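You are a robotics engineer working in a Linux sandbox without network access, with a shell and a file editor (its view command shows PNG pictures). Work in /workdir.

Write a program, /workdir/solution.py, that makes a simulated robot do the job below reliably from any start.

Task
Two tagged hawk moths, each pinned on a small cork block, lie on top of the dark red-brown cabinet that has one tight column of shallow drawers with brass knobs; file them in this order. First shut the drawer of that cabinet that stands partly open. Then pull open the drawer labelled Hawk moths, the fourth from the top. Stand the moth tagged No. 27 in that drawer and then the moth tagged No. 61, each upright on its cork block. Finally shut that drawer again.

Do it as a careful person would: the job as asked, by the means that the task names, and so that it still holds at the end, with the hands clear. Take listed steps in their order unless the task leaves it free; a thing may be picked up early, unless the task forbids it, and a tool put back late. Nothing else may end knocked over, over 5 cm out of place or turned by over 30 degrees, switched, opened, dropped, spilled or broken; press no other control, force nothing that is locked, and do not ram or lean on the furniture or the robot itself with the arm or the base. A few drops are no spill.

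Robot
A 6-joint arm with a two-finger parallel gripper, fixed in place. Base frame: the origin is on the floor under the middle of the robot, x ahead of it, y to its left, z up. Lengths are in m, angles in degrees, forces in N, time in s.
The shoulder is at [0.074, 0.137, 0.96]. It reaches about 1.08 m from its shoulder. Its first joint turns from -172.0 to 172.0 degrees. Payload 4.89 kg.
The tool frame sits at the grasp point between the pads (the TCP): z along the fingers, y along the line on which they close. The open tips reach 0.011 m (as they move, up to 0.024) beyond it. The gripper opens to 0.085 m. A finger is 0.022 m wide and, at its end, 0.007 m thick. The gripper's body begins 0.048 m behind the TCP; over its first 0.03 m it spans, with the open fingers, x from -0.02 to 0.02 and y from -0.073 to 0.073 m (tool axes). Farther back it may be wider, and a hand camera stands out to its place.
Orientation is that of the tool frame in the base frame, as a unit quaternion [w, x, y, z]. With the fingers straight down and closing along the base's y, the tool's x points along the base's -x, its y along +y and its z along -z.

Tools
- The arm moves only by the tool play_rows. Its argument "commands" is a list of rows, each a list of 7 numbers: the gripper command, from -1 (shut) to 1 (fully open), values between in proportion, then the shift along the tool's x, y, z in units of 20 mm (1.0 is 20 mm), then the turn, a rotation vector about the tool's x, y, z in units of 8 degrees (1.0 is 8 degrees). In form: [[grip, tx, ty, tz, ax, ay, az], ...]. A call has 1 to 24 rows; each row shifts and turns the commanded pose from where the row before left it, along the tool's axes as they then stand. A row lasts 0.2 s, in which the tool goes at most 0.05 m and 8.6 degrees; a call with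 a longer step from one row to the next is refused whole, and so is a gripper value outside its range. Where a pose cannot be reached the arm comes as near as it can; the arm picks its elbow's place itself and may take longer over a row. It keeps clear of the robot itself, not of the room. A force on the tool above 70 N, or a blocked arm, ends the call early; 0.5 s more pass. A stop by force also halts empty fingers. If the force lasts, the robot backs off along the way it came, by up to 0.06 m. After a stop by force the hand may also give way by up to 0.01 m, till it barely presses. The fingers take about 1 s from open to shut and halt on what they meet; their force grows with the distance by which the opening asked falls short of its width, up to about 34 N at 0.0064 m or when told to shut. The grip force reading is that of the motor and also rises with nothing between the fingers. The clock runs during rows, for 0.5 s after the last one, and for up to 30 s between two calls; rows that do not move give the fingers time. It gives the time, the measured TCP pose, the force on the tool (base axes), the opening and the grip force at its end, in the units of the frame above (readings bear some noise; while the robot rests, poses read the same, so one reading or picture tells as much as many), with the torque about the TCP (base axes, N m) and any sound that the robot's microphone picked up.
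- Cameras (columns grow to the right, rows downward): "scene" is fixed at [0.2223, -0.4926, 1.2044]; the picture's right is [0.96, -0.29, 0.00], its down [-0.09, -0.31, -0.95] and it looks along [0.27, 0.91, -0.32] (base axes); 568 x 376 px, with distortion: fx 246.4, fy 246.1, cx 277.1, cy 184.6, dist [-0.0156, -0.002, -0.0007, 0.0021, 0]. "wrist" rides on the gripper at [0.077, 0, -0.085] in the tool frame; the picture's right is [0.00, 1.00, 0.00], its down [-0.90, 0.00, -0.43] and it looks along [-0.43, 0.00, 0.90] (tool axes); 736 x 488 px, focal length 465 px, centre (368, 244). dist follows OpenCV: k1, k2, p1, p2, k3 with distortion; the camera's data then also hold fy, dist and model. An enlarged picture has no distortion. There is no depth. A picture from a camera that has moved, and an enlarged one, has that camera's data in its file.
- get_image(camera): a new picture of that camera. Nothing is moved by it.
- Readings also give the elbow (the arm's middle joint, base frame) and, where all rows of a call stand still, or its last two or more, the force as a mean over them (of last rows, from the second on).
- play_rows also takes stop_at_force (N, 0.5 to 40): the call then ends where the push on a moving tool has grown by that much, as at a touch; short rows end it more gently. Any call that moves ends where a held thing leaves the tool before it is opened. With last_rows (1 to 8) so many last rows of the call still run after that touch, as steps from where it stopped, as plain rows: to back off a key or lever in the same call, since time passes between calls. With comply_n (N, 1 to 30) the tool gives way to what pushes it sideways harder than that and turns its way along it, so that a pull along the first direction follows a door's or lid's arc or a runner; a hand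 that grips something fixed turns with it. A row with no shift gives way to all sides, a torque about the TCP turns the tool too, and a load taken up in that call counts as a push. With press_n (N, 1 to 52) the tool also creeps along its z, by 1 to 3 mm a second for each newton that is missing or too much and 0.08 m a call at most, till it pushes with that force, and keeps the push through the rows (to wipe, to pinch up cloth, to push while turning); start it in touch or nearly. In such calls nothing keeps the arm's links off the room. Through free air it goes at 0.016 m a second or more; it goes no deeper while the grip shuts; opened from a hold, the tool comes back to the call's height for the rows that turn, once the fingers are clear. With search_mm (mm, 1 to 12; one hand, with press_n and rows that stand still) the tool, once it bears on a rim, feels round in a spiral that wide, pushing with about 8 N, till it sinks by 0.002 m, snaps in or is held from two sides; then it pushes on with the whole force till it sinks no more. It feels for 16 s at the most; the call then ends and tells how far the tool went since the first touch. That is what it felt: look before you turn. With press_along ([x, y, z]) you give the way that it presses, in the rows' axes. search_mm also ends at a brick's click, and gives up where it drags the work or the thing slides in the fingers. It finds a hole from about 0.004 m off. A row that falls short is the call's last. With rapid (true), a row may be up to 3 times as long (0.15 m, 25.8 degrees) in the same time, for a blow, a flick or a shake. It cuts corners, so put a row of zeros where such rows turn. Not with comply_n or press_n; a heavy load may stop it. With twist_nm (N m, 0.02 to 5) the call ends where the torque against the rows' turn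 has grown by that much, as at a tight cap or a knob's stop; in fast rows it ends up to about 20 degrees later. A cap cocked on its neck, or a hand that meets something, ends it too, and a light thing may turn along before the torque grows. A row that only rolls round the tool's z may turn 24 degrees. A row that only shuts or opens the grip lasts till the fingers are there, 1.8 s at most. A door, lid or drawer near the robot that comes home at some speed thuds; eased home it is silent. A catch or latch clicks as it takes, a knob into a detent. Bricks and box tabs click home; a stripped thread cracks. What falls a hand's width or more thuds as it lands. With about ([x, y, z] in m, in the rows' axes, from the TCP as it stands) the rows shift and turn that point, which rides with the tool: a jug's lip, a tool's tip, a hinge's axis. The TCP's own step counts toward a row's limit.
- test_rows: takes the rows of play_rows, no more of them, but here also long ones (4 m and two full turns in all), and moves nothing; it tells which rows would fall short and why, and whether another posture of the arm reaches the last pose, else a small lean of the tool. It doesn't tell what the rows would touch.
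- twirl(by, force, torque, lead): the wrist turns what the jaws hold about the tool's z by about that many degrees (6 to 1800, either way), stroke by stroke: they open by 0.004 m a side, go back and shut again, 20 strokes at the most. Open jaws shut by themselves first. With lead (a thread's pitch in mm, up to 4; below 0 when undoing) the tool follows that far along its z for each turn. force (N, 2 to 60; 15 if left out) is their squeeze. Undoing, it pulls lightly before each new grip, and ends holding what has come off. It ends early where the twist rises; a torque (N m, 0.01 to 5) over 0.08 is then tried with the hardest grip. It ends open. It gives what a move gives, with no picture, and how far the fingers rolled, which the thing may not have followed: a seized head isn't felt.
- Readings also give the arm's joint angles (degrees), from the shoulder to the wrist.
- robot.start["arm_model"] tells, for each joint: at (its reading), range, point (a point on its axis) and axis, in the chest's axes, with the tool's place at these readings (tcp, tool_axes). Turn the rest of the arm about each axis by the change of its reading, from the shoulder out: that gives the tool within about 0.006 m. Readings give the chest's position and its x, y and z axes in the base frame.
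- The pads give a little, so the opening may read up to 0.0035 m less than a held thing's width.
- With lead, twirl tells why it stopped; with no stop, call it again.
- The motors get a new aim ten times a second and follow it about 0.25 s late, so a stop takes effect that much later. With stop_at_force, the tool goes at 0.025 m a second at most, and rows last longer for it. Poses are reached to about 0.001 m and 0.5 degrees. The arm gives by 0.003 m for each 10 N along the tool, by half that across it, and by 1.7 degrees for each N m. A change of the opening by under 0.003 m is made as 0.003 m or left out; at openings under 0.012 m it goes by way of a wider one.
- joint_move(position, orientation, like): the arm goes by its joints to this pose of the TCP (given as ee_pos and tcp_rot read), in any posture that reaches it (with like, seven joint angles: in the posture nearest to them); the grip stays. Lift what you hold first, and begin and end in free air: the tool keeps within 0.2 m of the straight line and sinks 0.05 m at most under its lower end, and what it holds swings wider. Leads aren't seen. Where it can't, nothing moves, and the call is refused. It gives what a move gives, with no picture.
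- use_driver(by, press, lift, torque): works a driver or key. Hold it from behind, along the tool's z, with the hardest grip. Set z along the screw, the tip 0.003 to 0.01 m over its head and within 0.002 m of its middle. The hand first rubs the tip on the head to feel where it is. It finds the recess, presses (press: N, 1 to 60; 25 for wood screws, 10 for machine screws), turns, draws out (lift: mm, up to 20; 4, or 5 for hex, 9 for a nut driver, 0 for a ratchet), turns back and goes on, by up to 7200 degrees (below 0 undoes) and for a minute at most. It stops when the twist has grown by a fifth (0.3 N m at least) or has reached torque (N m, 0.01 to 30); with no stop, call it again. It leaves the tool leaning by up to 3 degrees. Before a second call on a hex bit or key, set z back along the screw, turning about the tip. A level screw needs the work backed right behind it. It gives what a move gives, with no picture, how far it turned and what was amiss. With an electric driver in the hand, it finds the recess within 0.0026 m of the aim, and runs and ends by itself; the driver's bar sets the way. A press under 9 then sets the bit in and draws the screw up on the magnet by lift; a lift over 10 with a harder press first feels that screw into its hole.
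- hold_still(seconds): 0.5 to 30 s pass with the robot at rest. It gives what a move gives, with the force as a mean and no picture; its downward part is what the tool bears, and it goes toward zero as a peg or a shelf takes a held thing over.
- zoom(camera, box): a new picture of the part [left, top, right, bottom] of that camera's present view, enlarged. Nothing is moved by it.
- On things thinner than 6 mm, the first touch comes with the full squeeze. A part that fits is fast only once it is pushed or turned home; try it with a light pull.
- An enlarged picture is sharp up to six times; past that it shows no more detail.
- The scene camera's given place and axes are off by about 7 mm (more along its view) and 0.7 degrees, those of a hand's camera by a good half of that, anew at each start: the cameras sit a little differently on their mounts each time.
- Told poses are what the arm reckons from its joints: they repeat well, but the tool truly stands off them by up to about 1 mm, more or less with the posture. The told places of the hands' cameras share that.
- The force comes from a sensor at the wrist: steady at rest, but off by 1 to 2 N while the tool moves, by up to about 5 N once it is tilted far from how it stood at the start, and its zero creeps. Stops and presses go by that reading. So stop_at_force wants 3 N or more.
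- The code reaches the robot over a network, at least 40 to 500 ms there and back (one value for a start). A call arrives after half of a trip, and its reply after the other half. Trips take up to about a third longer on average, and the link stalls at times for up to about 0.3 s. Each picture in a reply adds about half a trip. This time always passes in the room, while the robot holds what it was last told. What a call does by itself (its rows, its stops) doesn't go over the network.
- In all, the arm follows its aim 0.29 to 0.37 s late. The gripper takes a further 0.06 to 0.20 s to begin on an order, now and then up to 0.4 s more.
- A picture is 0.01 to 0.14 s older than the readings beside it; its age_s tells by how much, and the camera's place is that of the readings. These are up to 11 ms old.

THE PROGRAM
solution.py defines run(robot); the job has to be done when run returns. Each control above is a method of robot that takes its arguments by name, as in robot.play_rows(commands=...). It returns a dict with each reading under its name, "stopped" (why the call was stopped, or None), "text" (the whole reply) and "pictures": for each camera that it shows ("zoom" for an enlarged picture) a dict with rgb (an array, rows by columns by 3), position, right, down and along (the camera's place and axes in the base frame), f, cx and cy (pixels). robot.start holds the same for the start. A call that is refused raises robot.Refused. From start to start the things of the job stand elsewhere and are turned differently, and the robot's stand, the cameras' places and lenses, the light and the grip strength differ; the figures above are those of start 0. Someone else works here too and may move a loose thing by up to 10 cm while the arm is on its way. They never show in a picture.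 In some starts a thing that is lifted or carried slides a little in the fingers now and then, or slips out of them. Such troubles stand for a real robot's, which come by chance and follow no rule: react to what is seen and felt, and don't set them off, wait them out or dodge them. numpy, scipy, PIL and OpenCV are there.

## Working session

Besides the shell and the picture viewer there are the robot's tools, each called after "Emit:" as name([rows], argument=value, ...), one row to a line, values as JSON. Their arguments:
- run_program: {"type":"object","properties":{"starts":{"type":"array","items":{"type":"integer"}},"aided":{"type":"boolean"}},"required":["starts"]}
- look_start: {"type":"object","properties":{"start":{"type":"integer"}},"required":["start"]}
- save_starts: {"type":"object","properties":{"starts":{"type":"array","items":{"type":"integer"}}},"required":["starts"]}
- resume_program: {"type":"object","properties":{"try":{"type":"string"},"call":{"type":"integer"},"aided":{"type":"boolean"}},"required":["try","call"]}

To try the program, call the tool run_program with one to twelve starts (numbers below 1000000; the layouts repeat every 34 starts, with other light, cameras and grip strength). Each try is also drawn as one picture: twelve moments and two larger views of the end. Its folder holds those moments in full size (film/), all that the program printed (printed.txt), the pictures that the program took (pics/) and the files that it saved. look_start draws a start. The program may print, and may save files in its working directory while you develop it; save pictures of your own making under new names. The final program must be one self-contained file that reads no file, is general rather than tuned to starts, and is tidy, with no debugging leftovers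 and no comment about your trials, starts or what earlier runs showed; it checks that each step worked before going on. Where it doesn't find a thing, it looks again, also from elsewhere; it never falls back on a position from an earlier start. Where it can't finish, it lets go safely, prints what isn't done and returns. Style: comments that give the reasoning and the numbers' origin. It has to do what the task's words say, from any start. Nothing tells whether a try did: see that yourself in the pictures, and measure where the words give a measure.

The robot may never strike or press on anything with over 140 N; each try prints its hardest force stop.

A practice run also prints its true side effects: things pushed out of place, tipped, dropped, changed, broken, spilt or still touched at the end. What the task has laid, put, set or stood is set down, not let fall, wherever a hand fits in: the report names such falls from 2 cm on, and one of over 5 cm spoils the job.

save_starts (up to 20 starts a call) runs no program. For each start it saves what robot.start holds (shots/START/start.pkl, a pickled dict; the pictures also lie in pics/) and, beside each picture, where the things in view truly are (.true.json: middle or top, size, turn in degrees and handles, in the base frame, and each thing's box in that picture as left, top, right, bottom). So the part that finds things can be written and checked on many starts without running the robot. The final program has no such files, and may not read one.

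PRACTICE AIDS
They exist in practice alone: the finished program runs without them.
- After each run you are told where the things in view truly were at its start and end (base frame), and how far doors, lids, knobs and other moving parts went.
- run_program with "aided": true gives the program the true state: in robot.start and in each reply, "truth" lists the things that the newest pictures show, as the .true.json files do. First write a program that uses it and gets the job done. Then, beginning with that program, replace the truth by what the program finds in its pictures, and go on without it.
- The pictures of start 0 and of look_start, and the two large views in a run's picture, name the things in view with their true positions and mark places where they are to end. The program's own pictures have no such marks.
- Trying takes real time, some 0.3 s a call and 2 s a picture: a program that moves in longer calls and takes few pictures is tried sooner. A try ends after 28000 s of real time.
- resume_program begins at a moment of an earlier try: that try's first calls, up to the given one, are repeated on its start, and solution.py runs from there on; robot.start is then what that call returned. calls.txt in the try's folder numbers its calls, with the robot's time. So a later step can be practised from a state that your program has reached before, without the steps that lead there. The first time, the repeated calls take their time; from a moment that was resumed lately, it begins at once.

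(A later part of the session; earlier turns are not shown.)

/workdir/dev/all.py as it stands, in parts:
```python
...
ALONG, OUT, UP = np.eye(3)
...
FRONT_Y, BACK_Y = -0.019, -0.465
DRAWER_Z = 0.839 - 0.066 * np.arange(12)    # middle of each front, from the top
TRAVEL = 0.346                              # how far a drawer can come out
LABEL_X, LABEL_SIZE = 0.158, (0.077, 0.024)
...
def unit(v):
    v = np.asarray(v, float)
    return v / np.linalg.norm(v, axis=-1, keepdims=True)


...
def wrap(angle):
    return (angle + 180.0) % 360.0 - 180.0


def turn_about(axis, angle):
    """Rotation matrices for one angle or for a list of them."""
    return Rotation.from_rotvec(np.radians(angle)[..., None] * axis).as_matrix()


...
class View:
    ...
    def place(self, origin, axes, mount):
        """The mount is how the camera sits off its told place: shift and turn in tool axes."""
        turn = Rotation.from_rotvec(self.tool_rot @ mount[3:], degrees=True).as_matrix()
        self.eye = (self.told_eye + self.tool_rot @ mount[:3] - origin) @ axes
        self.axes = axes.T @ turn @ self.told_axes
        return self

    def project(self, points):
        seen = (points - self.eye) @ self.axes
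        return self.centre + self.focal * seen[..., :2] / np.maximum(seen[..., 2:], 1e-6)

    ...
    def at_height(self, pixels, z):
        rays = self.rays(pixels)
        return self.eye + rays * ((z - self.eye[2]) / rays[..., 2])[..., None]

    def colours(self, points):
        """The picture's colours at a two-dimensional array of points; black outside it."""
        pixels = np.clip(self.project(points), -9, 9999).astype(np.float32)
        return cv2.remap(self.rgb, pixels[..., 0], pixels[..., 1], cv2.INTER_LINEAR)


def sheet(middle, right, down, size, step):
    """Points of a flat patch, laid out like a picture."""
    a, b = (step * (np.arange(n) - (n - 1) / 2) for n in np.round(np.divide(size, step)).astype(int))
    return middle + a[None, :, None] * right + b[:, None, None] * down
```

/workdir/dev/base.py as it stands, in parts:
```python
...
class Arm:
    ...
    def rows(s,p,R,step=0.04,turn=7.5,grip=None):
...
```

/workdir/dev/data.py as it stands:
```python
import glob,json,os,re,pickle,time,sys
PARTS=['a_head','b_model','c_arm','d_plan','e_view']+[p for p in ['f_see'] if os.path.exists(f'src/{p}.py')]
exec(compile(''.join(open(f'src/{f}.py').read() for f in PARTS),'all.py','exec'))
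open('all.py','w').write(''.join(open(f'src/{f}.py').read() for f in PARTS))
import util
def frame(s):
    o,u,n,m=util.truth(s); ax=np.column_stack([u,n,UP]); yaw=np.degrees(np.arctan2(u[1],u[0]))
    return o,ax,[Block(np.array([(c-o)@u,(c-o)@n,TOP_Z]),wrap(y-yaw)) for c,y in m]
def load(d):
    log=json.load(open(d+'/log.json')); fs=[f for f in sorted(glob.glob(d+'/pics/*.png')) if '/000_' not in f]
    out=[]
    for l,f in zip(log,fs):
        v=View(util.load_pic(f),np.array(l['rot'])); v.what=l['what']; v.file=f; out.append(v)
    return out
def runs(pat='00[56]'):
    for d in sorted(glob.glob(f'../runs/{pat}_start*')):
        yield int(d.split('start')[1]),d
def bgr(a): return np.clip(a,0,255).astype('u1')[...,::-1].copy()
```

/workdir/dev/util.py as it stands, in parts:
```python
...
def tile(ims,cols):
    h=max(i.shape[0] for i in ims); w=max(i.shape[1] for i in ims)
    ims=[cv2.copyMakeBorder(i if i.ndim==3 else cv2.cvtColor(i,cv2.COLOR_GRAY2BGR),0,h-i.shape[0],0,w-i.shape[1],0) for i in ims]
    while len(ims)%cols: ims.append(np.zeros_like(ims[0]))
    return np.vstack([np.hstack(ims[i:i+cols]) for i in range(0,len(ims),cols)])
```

View /workdir/dev/t.png

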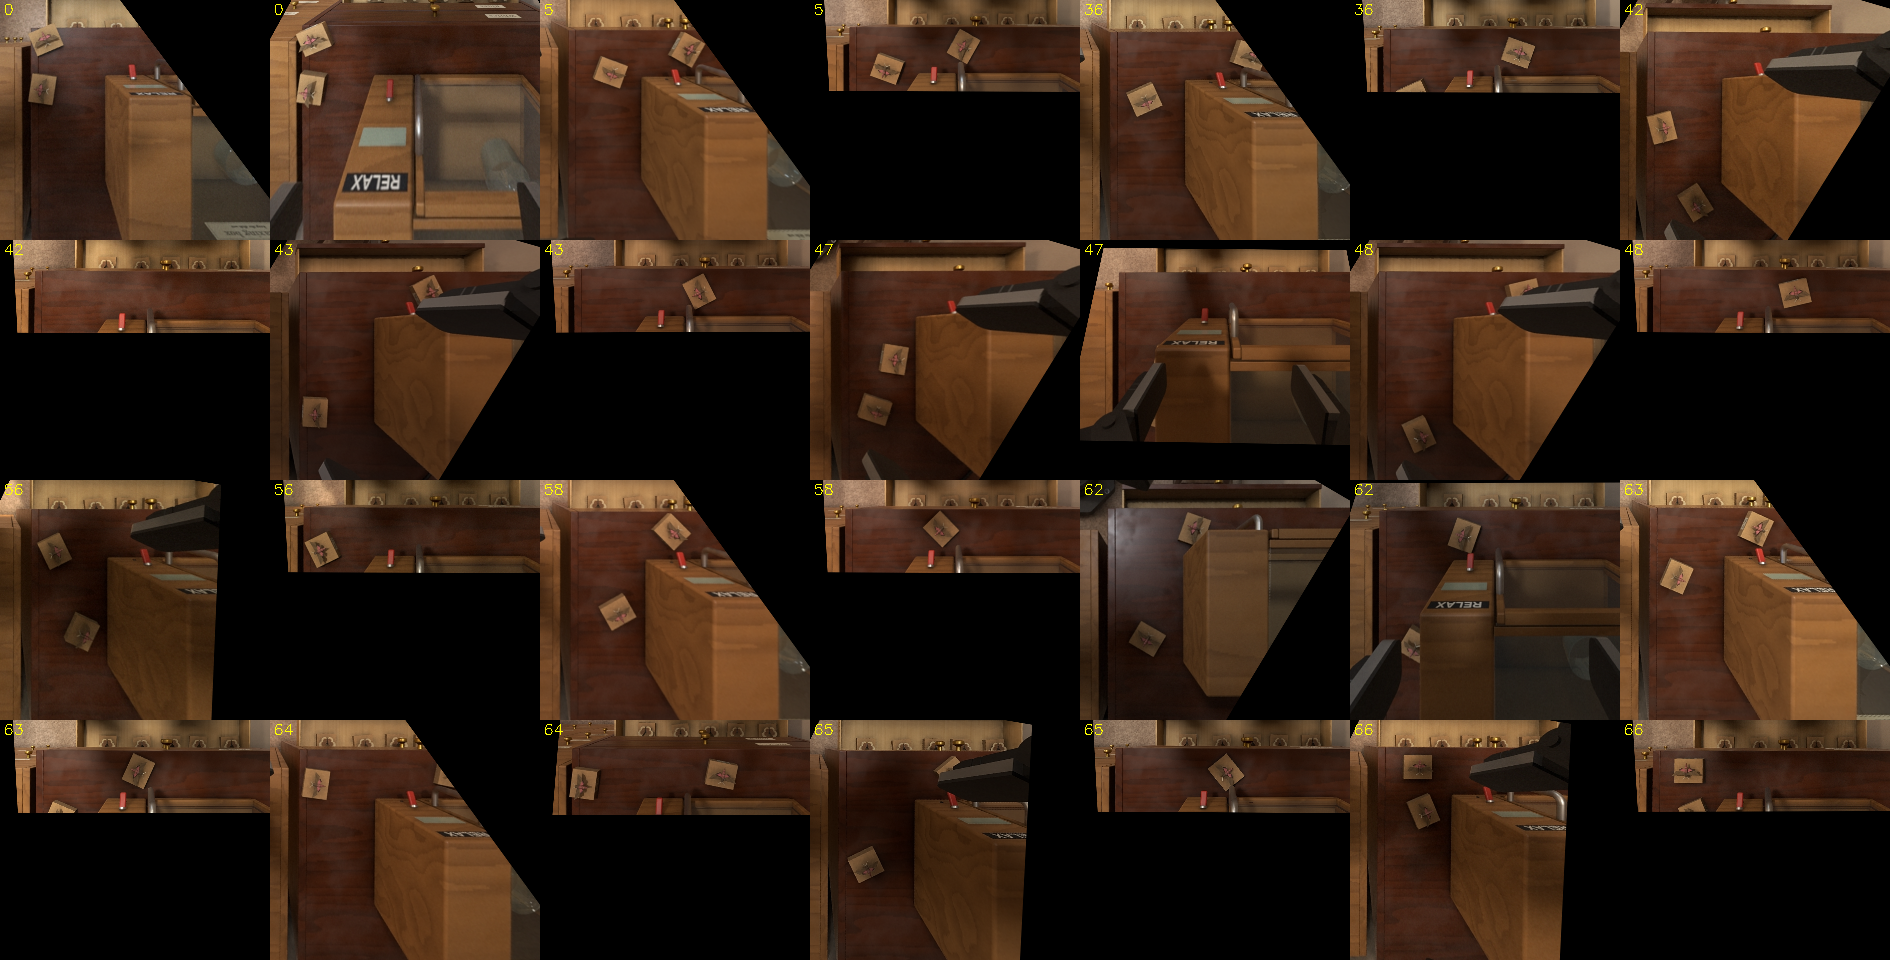

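```bash
cd /workdir/dev; cat > src/f_see.py <<'E'


# ---------------------------------------------------------------- seeing the cabinet

def pale_patches(view):
    """Both ends, in pixels, of each small pale patch on dark red-brown wood.

    In the blue channel the labels are several times as bright as wood and brass."""
    blue = cv2.GaussianBlur(view.rgb[..., 2], (0, 0), 0.6)
    ground = cv2.morphologyEx(cv2.blur(blue, (3, 3)), cv2.MORPH_OPEN, np.ones((41, 41)))
    pale = (blue > 1.6 * ground + 8) & (blue > 0.55 * ground + 0.45 * cv2.dilate(blue, np.ones((7, 7))))
    count, numbers, stats, _ = cv2.connectedComponentsWithStats(pale.astype(np.uint8))
    patches = []
    for number in np.flatnonzero((stats[:, 4] > 20) & (stats[:, 4] < 6000)):
        left, top, width, height = stats[number, :4]
        area = np.s_[max(top - 5, 0):top + height + 5, max(left - 5, 0):left + width + 5]
        patch = filled(numbers[area] == number)
        rim = cv2.dilate(patch, np.ones((9, 9))) > cv2.dilate(patch, np.ones((5, 5)))
        around, within = (np.median(view.rgb[area][part], axis=0) for part in (rim, patch > 0))
        if around[0] > 1.25 * around[1] and within[1] > 2 * around[1] and within[2] > 0.55 * within[0]:
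            middle, way, (length, _) = long_axis(patch)
            patches.append(middle + [area[1].start, area[0].start] + np.outer([-0.5, 0.5], length * way))
    return np.array(patches).reshape(-1, 2, 2)


def filled(mask):
    """The convex hull of a mask: it closes the lettering in a label."""
    hull = cv2.convexHull(cv2.findNonZero(mask.astype(np.uint8)))
    return cv2.fillConvexPoly(np.zeros(mask.shape, np.uint8), hull, 1)


def long_axis(mask):
    """Middle, direction and size of the rectangle that has the mask's moments."""
    pixels = np.argwhere(mask)[:, ::-1]
    spread, ways = np.linalg.eigh(np.cov(pixels.T))
    return pixels.mean(axis=0), ways[:, 1] * np.copysign(1, ways[0, 1]), np.sqrt(12 * np.abs(spread[::-1]))


def find_cabinet(view):
    """The cabinet's x, y and turn in the base frame, roughly, or None.

    Each patch is tried as each drawer's label.  The right choice puts five or more
    patches of a label's length at the drawers' heights, one over the other."""
    patches = pale_patches(view)
    middles = patches.mean(axis=1)
    best, most = None, 4.5
    for middle, z in itertools.product(middles, DRAWER_Z):
        spot = view.at_height(middle, z)
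        column = view.project(spot + (DRAWER_Z - z)[:, None] * UP)
        pitch = np.linalg.norm(np.gradient(column, axis=0), axis=1)
        apart = np.linalg.norm(column[:, None] - middles, axis=-1)
        ends = view.at_height(patches[apart.argmin(axis=1)], DRAWER_Z[:, None])
        spans = ends[:, 1] - ends[:, 0]
        miss = apart.min(axis=1) / (0.15 * pitch + 1e-9)
        hit = (miss < 1) & (np.abs(np.linalg.norm(spans, axis=1) / LABEL_SIZE[0] - 1) < 0.3)
        score = np.sum(1 - 0.5 * miss[hit] ** 2)
        if score > most and (spot - view.eye) @ view.axes[:, 2] > 0:
            best, most = (ends[hit].mean(axis=(0, 1)), spans[hit]), score
    if best is None:
        return None
    spot, spans = best
    outs = np.cross(UP, spans)
    out = unit(np.median(outs * np.sign(outs @ (view.eye - spot))[:, None], axis=0))
    along = np.cross(out, UP)
    origin = spot - LABEL_X * along - FRONT_Y * out
    return np.array([*origin[:2], np.degrees(np.arctan2(along[1], along[0]))])


def label_middle(index, out=0.0):
    return np.array([LABEL_X, FRONT_Y + out, DRAWER_Z[index]])


def trace_label(view, middle):
    """Two points on the middle line of a label near that place, in pixels, or None."""
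    step = 0.0004
    points = sheet(middle, ALONG, -UP, (0.115, 0.056), step)
    blue = view.colours(points)[..., 2]
    dark, light = np.percentile(blue, [30, 88])
    count, numbers, stats, _ = cv2.connectedComponentsWithStats((blue > 0.6 * dark + 0.4 * light).astype(np.uint8))
    if count < 2:
        return None
    centre, way, size = long_axis(filled(numbers == 1 + np.argmax(stats[1:, 4])))
    if np.any(np.abs(size * step - LABEL_SIZE) > [0.004, 0.005]):
        return None     # partly hidden, or not as far away as that place
    ends = step * (centre + np.outer([-0.5, 0.5], LABEL_SIZE[0] / step * way))
    return view.project(points[0, 0] + ends[:, :1] * ALONG - ends[:, 1:] * UP)


def read_fronts(view, doubt):
    """For each drawer whose label shows: how far out it is, and the label's traced ends.

    The doubt is how far the cabinet may be from where it is believed to be."""
    fronts = {}
    for middle in pale_patches(view).mean(axis=1):
        offsets = view.at_height(np.tile(middle, (len(DRAWER_Z), 1)), DRAWER_Z) - label_middle(0)
        aside, out = offsets[:, 0], offsets[:, 1]
        possible = np.flatnonzero((np.abs(aside) < doubt) & (out > -2 * doubt) & (out < TRAVEL + doubt))
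        for index in possible[np.argsort(np.abs(out[possible]))]:       # shut is likelier than open
            ends = trace_label(view, label_middle(index, out[index]) + aside[index] * ALONG)
            if ends is not None:
                fronts[index] = view.at_height(ends.mean(axis=0), DRAWER_Z[index])[1] - FRONT_Y, ends
                break
    return fronts


def frame_of(placing):
    """Origin and axes from x, y and turn."""
    return np.array([*placing[:2], 0]), turn_about(UP, placing[2])


def calibrate(views, placing, mount, doubt):
    """Refine the cabinet's placing and the camera's mount on the shut drawers' labels.

    The camera sits about 0.004 m and 0.4 degrees off its told place; views with the
    hand rolled differently tell that apart from where the cabinet is."""
    sights = []
    for view in views:
        fronts = read_fronts(view.place(*frame_of(placing), mount), doubt)
        sights += [(view, label_middle(index) + np.outer([-0.5, 0.5], LABEL_SIZE[0] * ALONG), ends)
                   for index, (out, ends) in fronts.items() if abs(out) < 2 * doubt]

    def misfit(guess):
        for view in views:
            view.place(*frame_of(guess[:3]), guess[3:])
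        pixels = [(view.project(points) - ends).ravel() / 0.4 for view, points, ends in sights]
        return np.concatenate(pixels + [guess[3:6] / 0.003, guess[6:] / 0.3])

    if len(sights) < 4:
        return None
    fit = least_squares(misfit, np.r_[placing, mount], loss="soft_l1", f_scale=2.0, x_scale="jac")
    misfit(fit.x)
    global DBG; DBG = (len(sights), np.sqrt(np.mean(fit.fun[:-6] ** 2)) * 0.4, sights)
    return fit.x[:3], fit.x[3:]
E
cat > t10.py <<'E'
from data import *
import data
def err(p,o,ax):
    return np.r_[((np.r_[p[:2],0]-o)@ax)[:2]*1000, wrap(p[2]-np.degrees(np.arctan2(ax[1,0],ax[0,0])))].round(2)
res={}
for s,d in runs():
    o,ax,bl=frame(s); V=load(d); t=time.time()
    found=[(v,find_cabinet(v)) for v in V if v.what=='lookout']
    line=f'{s} '+' '.join('-' if p is None else str(err(p,o,ax).round(0)) for v,p in found)
    good=[(v,p) for v,p in found if p is not None]
    if not good: print(line); continue
    v,p=good[0]; m=np.zeros(6); vs=[v]
    r=calibrate(vs,p,m,0.02)
    if r: p,m=r
    line+=f' | {err(p,o,ax)}'
    for v in [v for v in V if v.what=='labels']:
        vs.append(v); p,m=calibrate(vs,p,m,0.02)
    p,m=calibrate(vs,p,m,0.006)
    ops=[{int(k):round(o_*1000) for k,(o_,e) in read_fronts(v,0.006).items() if abs(o_)>0.0015} for v in vs]
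    print(line,'|',err(p,o,ax),(m*[1000,1000,1000,1,1,1]).round(1),data.DBG[0],'%.2f'%data.DBG[1],ops,'%.1fs'%(time.time()-t))
    res[s]=(p,m)
pickle.dump(res,open('cal.pkl','wb'))
E
OMP_NUM_THREADS=1 python3 t10.py
```

```text
0 [-7.  6. -1.] - [-8.  4. -1.] - | [-7.39  5.85 -1.  ] | [ 1.98 -3.52  0.06] [-3.4  1.7  8.5 -0.1 -0.4  0.1] 21 0.27 [{2: 120}, {2: 120}, {2: 120}, {2: 120}] 1.5s
5 [ 7.  3. -1.] [ 3.  1. -2.] | [ 8.4  -3.76  0.  ] | [0.14 0.14 0.01] [ 5.3  3.8 -7.   0.1  0.1  0. ] 27 0.44 [{9: 2, 8: 2, 7: 2, 2: 121}, {2: 119}, {2: 119}, {2: 119, 0: -2}] 1.6s
36 - [ 8.  8. -1.] - - | [16.74 -8.39 -0.  ] | [ 2.1  -2.93  0.04] [-1.4 -1.3  0.1  0.3  0.1  0.2] 32 0.25 [{2: 121}, {2: 120}, {2: 120}, {2: 120}] 1.8s
42 - [-7.  5. -1.] - - | [-7.16  5.14 -0.51] | [ 2.6  -5.56 -0.1 ] [-2.7 -0.1  5.4 -0.  -0.7 -0.3] 26 0.43 [{2: 120}, {2: 120, 0: -2}, {2: 121}, {2: 121}] 1.7s
43 - [ 3. -2. -1.] - - | [ 5.61 -6.89  0.08] | [ 1.42 -3.2   0.12] [-0.7  0.1  2.4 -0.   0.1  0.1] 28 0.34 [{2: 120}, {2: 119}, {2: 120}, {2: 120}] 1.2s
47 - -
48 - [-3.  2. -1.] | [-2.84  1.66 -0.99] | [ 0.42 -2.88 -0.06] [-2.4 -1.3  5.3 -0.1 -0.1 -0.2] 26 0.40 [{7: 2, 2: 120}, {2: 119}, {2: 120}, {2: 120}] 1.1s
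56 - [ 8. -5. -2.] - - | [ 8.17 -5.06 -1.6 ] | [ 2.73 -4.12  0.08] [-3.6 -1.7  9.3 -0.1  0.3 -0.2] 24 0.37 [{2: 120}, {2: 119}, {2: 121}, {2: 120, 7: 2}] 1.7s
58 - [11.  3. -2.] | [11.46  3.22 -1.57] | [ 3.42 -4.19  0.12] [-3.1 -1.1  0.1  0.3  0.2 -0. ] 20 0.38 [{2: 120}, {2: 120}, {2: 120}, {2: 120}] 1.2s
62 [  2. -11.  -1.] [ 1. -8. -1.] | [ 11.44 -19.64  -0.39] | [ 1.73 -4.14 -0.05] [-4.3  0.1 15.4 -0.3  0.3  0.2] 27 0.48 [{2: 121}, {2: 119, 1: -2, 0: -2}, {2: 121}, {2: 120, 7: 2}] 1.1s
63 [-2.  2. -2.] - - [-0.  1. -2.] | [  0.93 -10.74  -0.62] | [ 1.47 -2.68 -0.24] [-4.6  5.   2.   0.2  0.1 -0.1] 31 0.43 [{2: 120}, {2: 119, 0: -2}, {2: 120}, {2: 120, 9: 2, 0: -2}] 1.3s
64 [ 7. -0. -2.] [ 7. -0. -2.] | [ 13.7  -14.31  -0.55] | [ 2.12 -5.02 -0.14] [-8.  -1.2  7.9  0.1  0.4 -0.2] 29 0.25 [{2: 121}, {2: 120}, {2: 121}, {2: 120}] 1.4s
65 - - [-6.  1. -2.] | [  3.87 -11.2   -0.77] | [ 0.26 -0.35 -0.05] [-0.3  3.8  8.2 -0.2 -0.2 -0.2] 30 0.31 [{2: 120}, {2: 120}, {2: 119}, {2: 120}] 1.7s
66 - [-7. 23. -1.] | [ 5.54 -3.49  0.08] | [ 1.5  -0.77  0.02] [-0.1 -0.2  2.7  0.4 -0.9 -0.1] 31 0.33 [{2: 120}, {2: 120}, {2: 119}, {2: 119}] 1.7s
```

```bash
cd /workdir/dev; cat > t11.py <<'E'
from data import *
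import data
cal=pickle.load(open('cal.pkl','rb')); S=[]
for s,d in runs():
    if s not in cal: continue
    o,ax,bl=frame(s); V=[v for v in load(d) if v.what in('labels','lookout')]
    p,m=cal[s]; sights=[]
    for v in V:
        for k,(out,e) in read_fronts(v.place(*frame_of(p),m),0.006).items():
            if abs(out)<0.01 or k==2: sights.append((v,k,0.12*(k==2),e))
    S.append((s,o,ax,V,sights))
def mis(x,free,show=False):
    out=[];rows=[]
    for i,(s,o,ax,V,sights) in enumerate(S):
        m=x[4+9*i:10+9*i]; dp=x[10+9*i:13+9*i]
        for v in V: v.place(o+ax@[dp[0],dp[1],0],ax@turn_about(UP,dp[2]),m)
        for v,k,op,e in sights:
            P=label_middle(k,op)+x[:3]+k*x[3]*UP+np.outer([-.5,.5],LABEL_SIZE[0]*ALONG)
            r=(v.project(P)-e); out.append(r.ravel()/0.3); rows.append((s,v.what,k,*r.mean(0),*(r[1]-r[0])))
        out+=[m[:3]/0.004,m[3:]/0.4,dp/[free,free,0.2]]
    return rows if show else np.concatenate(out)
f=least_squares(mis,np.zeros(4+9*len(S)),args=(0.0006,),loss='soft_l1',f_scale=2,x_scale='jac')
print((f.x[:4]*1000).round(2)); print((f.x[4:].reshape(-1,9)*[1000,1000,1000,1,1,1,1000,1000,1]).round(1))
R=mis(f.x,1,True); A=np.array([r[2:] for r in R]); print(np.sqrt((A[:,1:]**2).mean(0)))
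for k in range(12): print(k,(A[:,0]==k).sum(),np.sqrt((A[A[:,0]==k,1:]**2).mean(0)).round(2))
E
OMP_NUM_THREADS=1 python3 t11.py; cat > t12.py <<'E'
from data import *
ims=[]
for s,d in runs():
    if s in (47,62,66):
      for v in load(d):
        if v.what=='lookout':
            im=bgr(v.rgb)
            for a,b in pale_patches(v): cv2.line(im,tuple(a.round().astype(int)),tuple(b.round().astype(int)),(0,255,0))
            ims.append(im[:330])
cv2.imwrite('t.png',util.tile(ims,2))
E
python3 t12.py
```

```text
[-0.82  0.54  3.22 -0.03]
[[ -0.1   1.7   4.2  -0.1  -0.5   0.    0.3  -0.2   0. ]
 [  7.8   2.4 -10.3  -0.    0.   -0.1  -1.1   2.6  -0. ]
 [  1.6  -1.5  -4.3   0.3   0.    0.3   0.3   0.4   0. ]
 [ -0.1   0.3   0.9  -0.   -0.6  -0.3   0.7  -2.1  -0.1]
 [  2.    0.2  -1.8  -0.    0.1   0.1  -0.3   0.3   0. ]
 [  0.1  -1.2   1.   -0.1  -0.1  -0.2  -1.2   0.3  -0.1]
 [ -0.8  -1.8   4.9  -0.2   0.3  -0.2   1.   -0.3  -0.1]
 [ -0.1  -0.9  -4.6   0.3   0.3  -0.    1.5  -0.6   0. ]
 [ -1.5  -0.3  11.4  -0.3   0.3   0.2   0.   -0.9  -0.1]
 [ -2.5   3.4  -1.3   0.1   0.1  -0.2   0.1  -0.7  -0.1]
 [ -4.7  -2.    3.1   0.1   0.4  -0.2  -0.2  -1.2  -0.1]
 [  2.5   3.4   3.9  -0.2  -0.2  -0.2  -1.3   2.4  -0.1]
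 [  2.7  -0.6  -1.4   0.4  -0.9  -0.1  -0.1   2.    0. ]]
[0.22470944 0.2037347  0.15199574 0.14639539]
0 56 [0.18 0.22 0.19 0.23]
1 56 [0.13 0.18 0.14 0.15]
2 57 [0.23 0.15 0.24 0.18]
3 0 [nan nan nan nan]
4 0 [nan nan nan nan]
5 29 [0.09 0.26 0.08 0.13]
6 37 [0.12 0.17 0.11 0.12]
7 48 [0.48 0.29 0.09 0.11]
8 52 [0.17 0.19 0.12 0.09]
9 50 [0.18 0.19 0.16 0.12]
10 37 [0.17 0.17 0.11 0.11]
11 23 [0.16 0.15 0.11 0.11]/workdir/dev/t11.py:25: RuntimeWarning: Mean of empty slice.
  for k in range(12): print(k,(A[:,0]==k).sum(),np.sqrt((A[A[:,0]==k,1:]**2).mean(0)).round(2))
numpy/_core/_methods.py:136: RuntimeWarning: invalid value encountered in divide
  ret = um.true_divide(
```

View /workdir/dev/t.png

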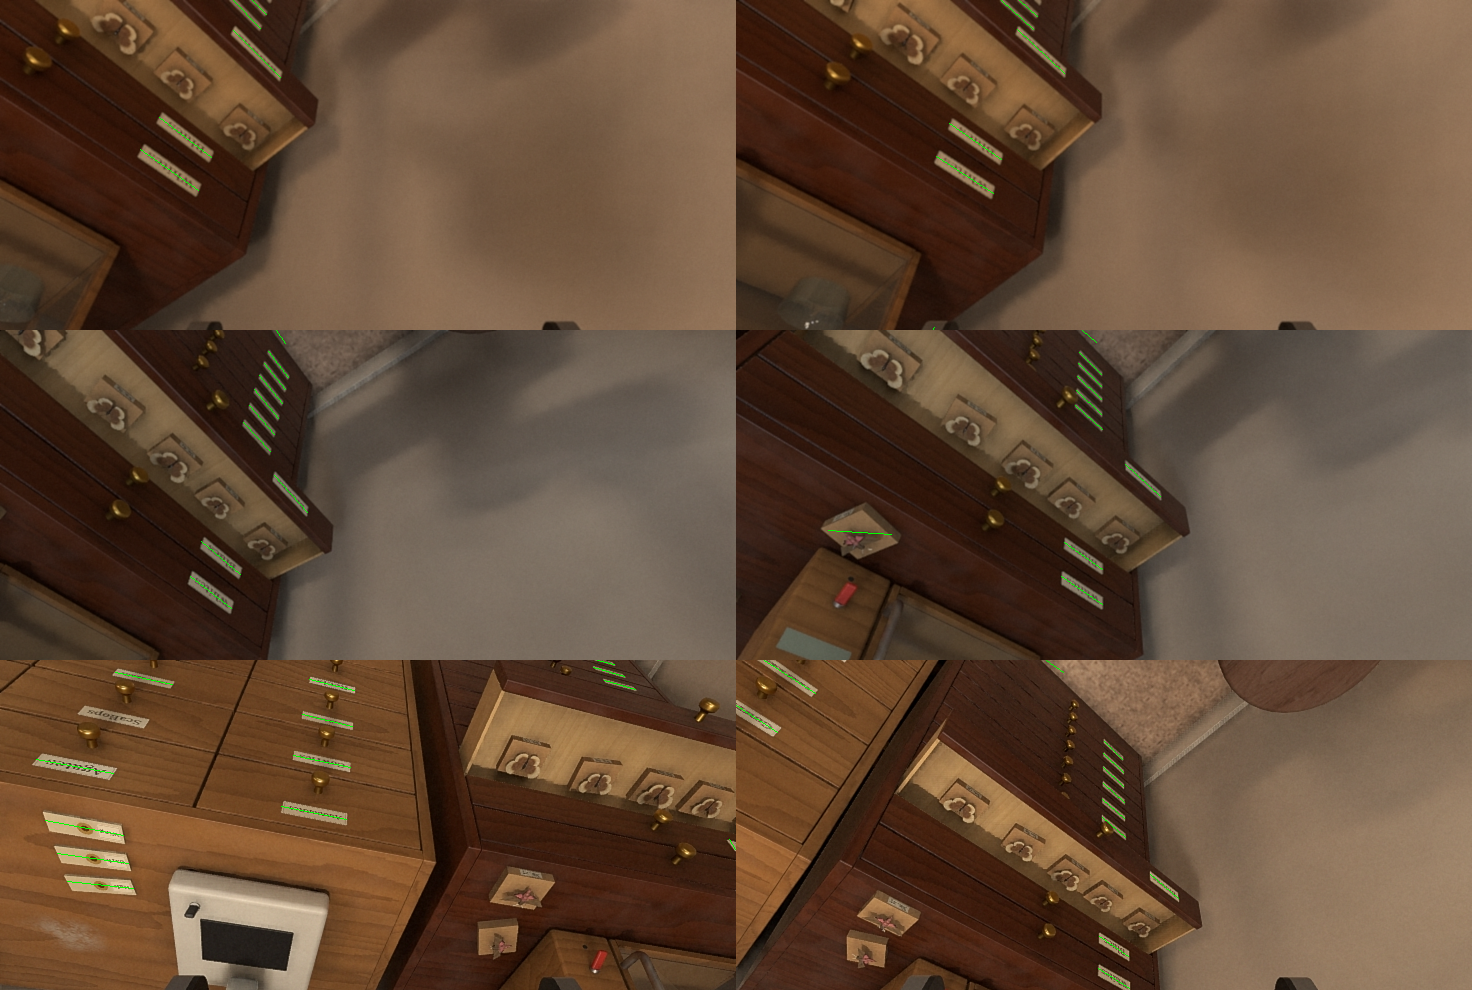

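```bash
cd /workdir/dev; cat > t11.py <<'E'
from data import *
import data
cal=pickle.load(open('cal.pkl','rb')); S=[]
for s,d in runs():
    if s not in cal: continue
    o,ax,bl=frame(s); V=[v for v in load(d) if v.what in('labels','lookout')]
    p,m=cal[s]; sights=[]
    for v in V:
        v.f0=v.focal
        for k,(out,e) in read_fronts(v.place(*frame_of(p),m),0.006).items():
            if abs(out)<0.01 or k==2: sights.append((v,k,0.12*(k==2),e))
    S.append((s,o,ax,V,sights))
N=11
def mis(x,free,show=False):
    out=[];rows=[]
    for i,(s,o,ax,V,sights) in enumerate(S):
        y=x[4+N*i:4+N*(i+1)]; m=y[:6]; dp=y[6:9]
        for v in V: v.place(o+ax@[dp[0],dp[1],0],ax@turn_about(UP,dp[2]),m); v.focal=v.f0*(1+y[9])
        for v,k,op,e in sights:
            P=label_middle(k,op)+x[:3]+k*x[3]*UP+np.outer([-.5,.5],LABEL_SIZE[0]*ALONG)
            p=v.project(P)-v.centre; p=p*(1+y[10]*((p/v.f0)**2).sum(1,keepdims=True))+v.centre
            r=(p-e); out.append(r.ravel()/0.2); rows.append((s,v.what,k,*r.mean(0),*(r[1]-r[0])))
        out+=[m[:3]/0.004,m[3:]/0.4,dp/[free,free,0.2],y[9:]/0.02]
    return rows if show else np.concatenate(out)
f=least_squares(mis,np.zeros(4+N*len(S)),args=(0.0006,),loss='soft_l1',f_scale=2,x_scale='jac')
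np.set_printoptions(suppress=True,linewidth=200)
print((f.x[:4]*1000).round(2)); print(np.c_[[s[0] for s in S],[s[3][0].f0 for s in S],(f.x[4:].reshape(-1,N)*[1000,1000,1000,1,1,1,1000,1000,1,100,100]).round(1)])
R=mis(f.x,1,True); A=np.array([r[2:] for r in R]); print(np.sqrt((A[:,1:]**2).mean(0)),np.median(abs(A[:,1:]),0))
E
OMP_NUM_THREADS=1 python3 t11.py; cat ../runs/006_start62/pics/003_wrist.json
```

```text
[-0.92  0.66  3.32 -0.02]
[[  0.  464.7   0.1   1.8   3.8  -0.1  -0.5   0.    0.4  -0.2   0.    0.    0.1]
 [  5.  464.7   8.1   2.8 -10.9   0.    0.   -0.   -1.2   2.6  -0.   -0.    0.5]
 [ 36.  464.7   1.5  -1.5  -3.9   0.3   0.    0.3   0.3   0.4   0.   -0.1   0.1]
 [ 42.  464.7   0.    0.    0.3  -0.   -0.6  -0.3   0.7  -1.9  -0.1   0.3  -0.7]
 [ 43.  464.7   2.1   0.2  -1.9  -0.    0.1   0.1  -0.3   0.4   0.    0.   -0. ]
 [ 48.  464.7   0.8  -1.1  -1.1  -0.1  -0.   -0.2  -1.2   0.3  -0.1   0.4  -0.3]
 [ 56.  464.7  -0.5  -1.8   4.1  -0.2   0.3  -0.2   1.   -0.3  -0.1   0.1  -0.1]
 [ 58.  464.7   0.5  -1.   -5.8   0.3   0.3  -0.    1.6  -0.6   0.    0.3  -0.5]
 [ 62.  464.7  -1.2  -0.4  10.4  -0.3   0.3   0.2   0.   -0.8  -0.1   0.2  -0.4]
 [ 63.  464.7  -2.    3.5  -2.7   0.1   0.1  -0.2   0.1  -0.7  -0.1   0.3  -0.3]
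 [ 64.  464.7  -4.7  -2.1   3.1   0.1   0.4  -0.2  -0.2  -1.2  -0.1   0.   -0.1]
 [ 65.  464.7   3.2   3.4   2.   -0.2  -0.2  -0.3  -1.3   2.4  -0.    0.3   0.1]
 [ 66.  464.7   3.2  -0.5  -2.3   0.4  -0.9  -0.1  -0.2   1.9   0.1   0.    0.4]]
[0.21723533 0.1954652  0.1465037  0.14074054] [0.08725119 0.11018193 0.05725757 0.0821133 ]
{"position": [0.4422, -0.0865, 1.2637], "right": [0.5395, 0.8419, -0.0001], "down": [0.5704, -0.3654, 0.7356], "along": [0.6192, -0.3969, -0.6774], "f": 464.7, "cx": 368.0, "cy": 244.0, "age_s": 0.021}
```

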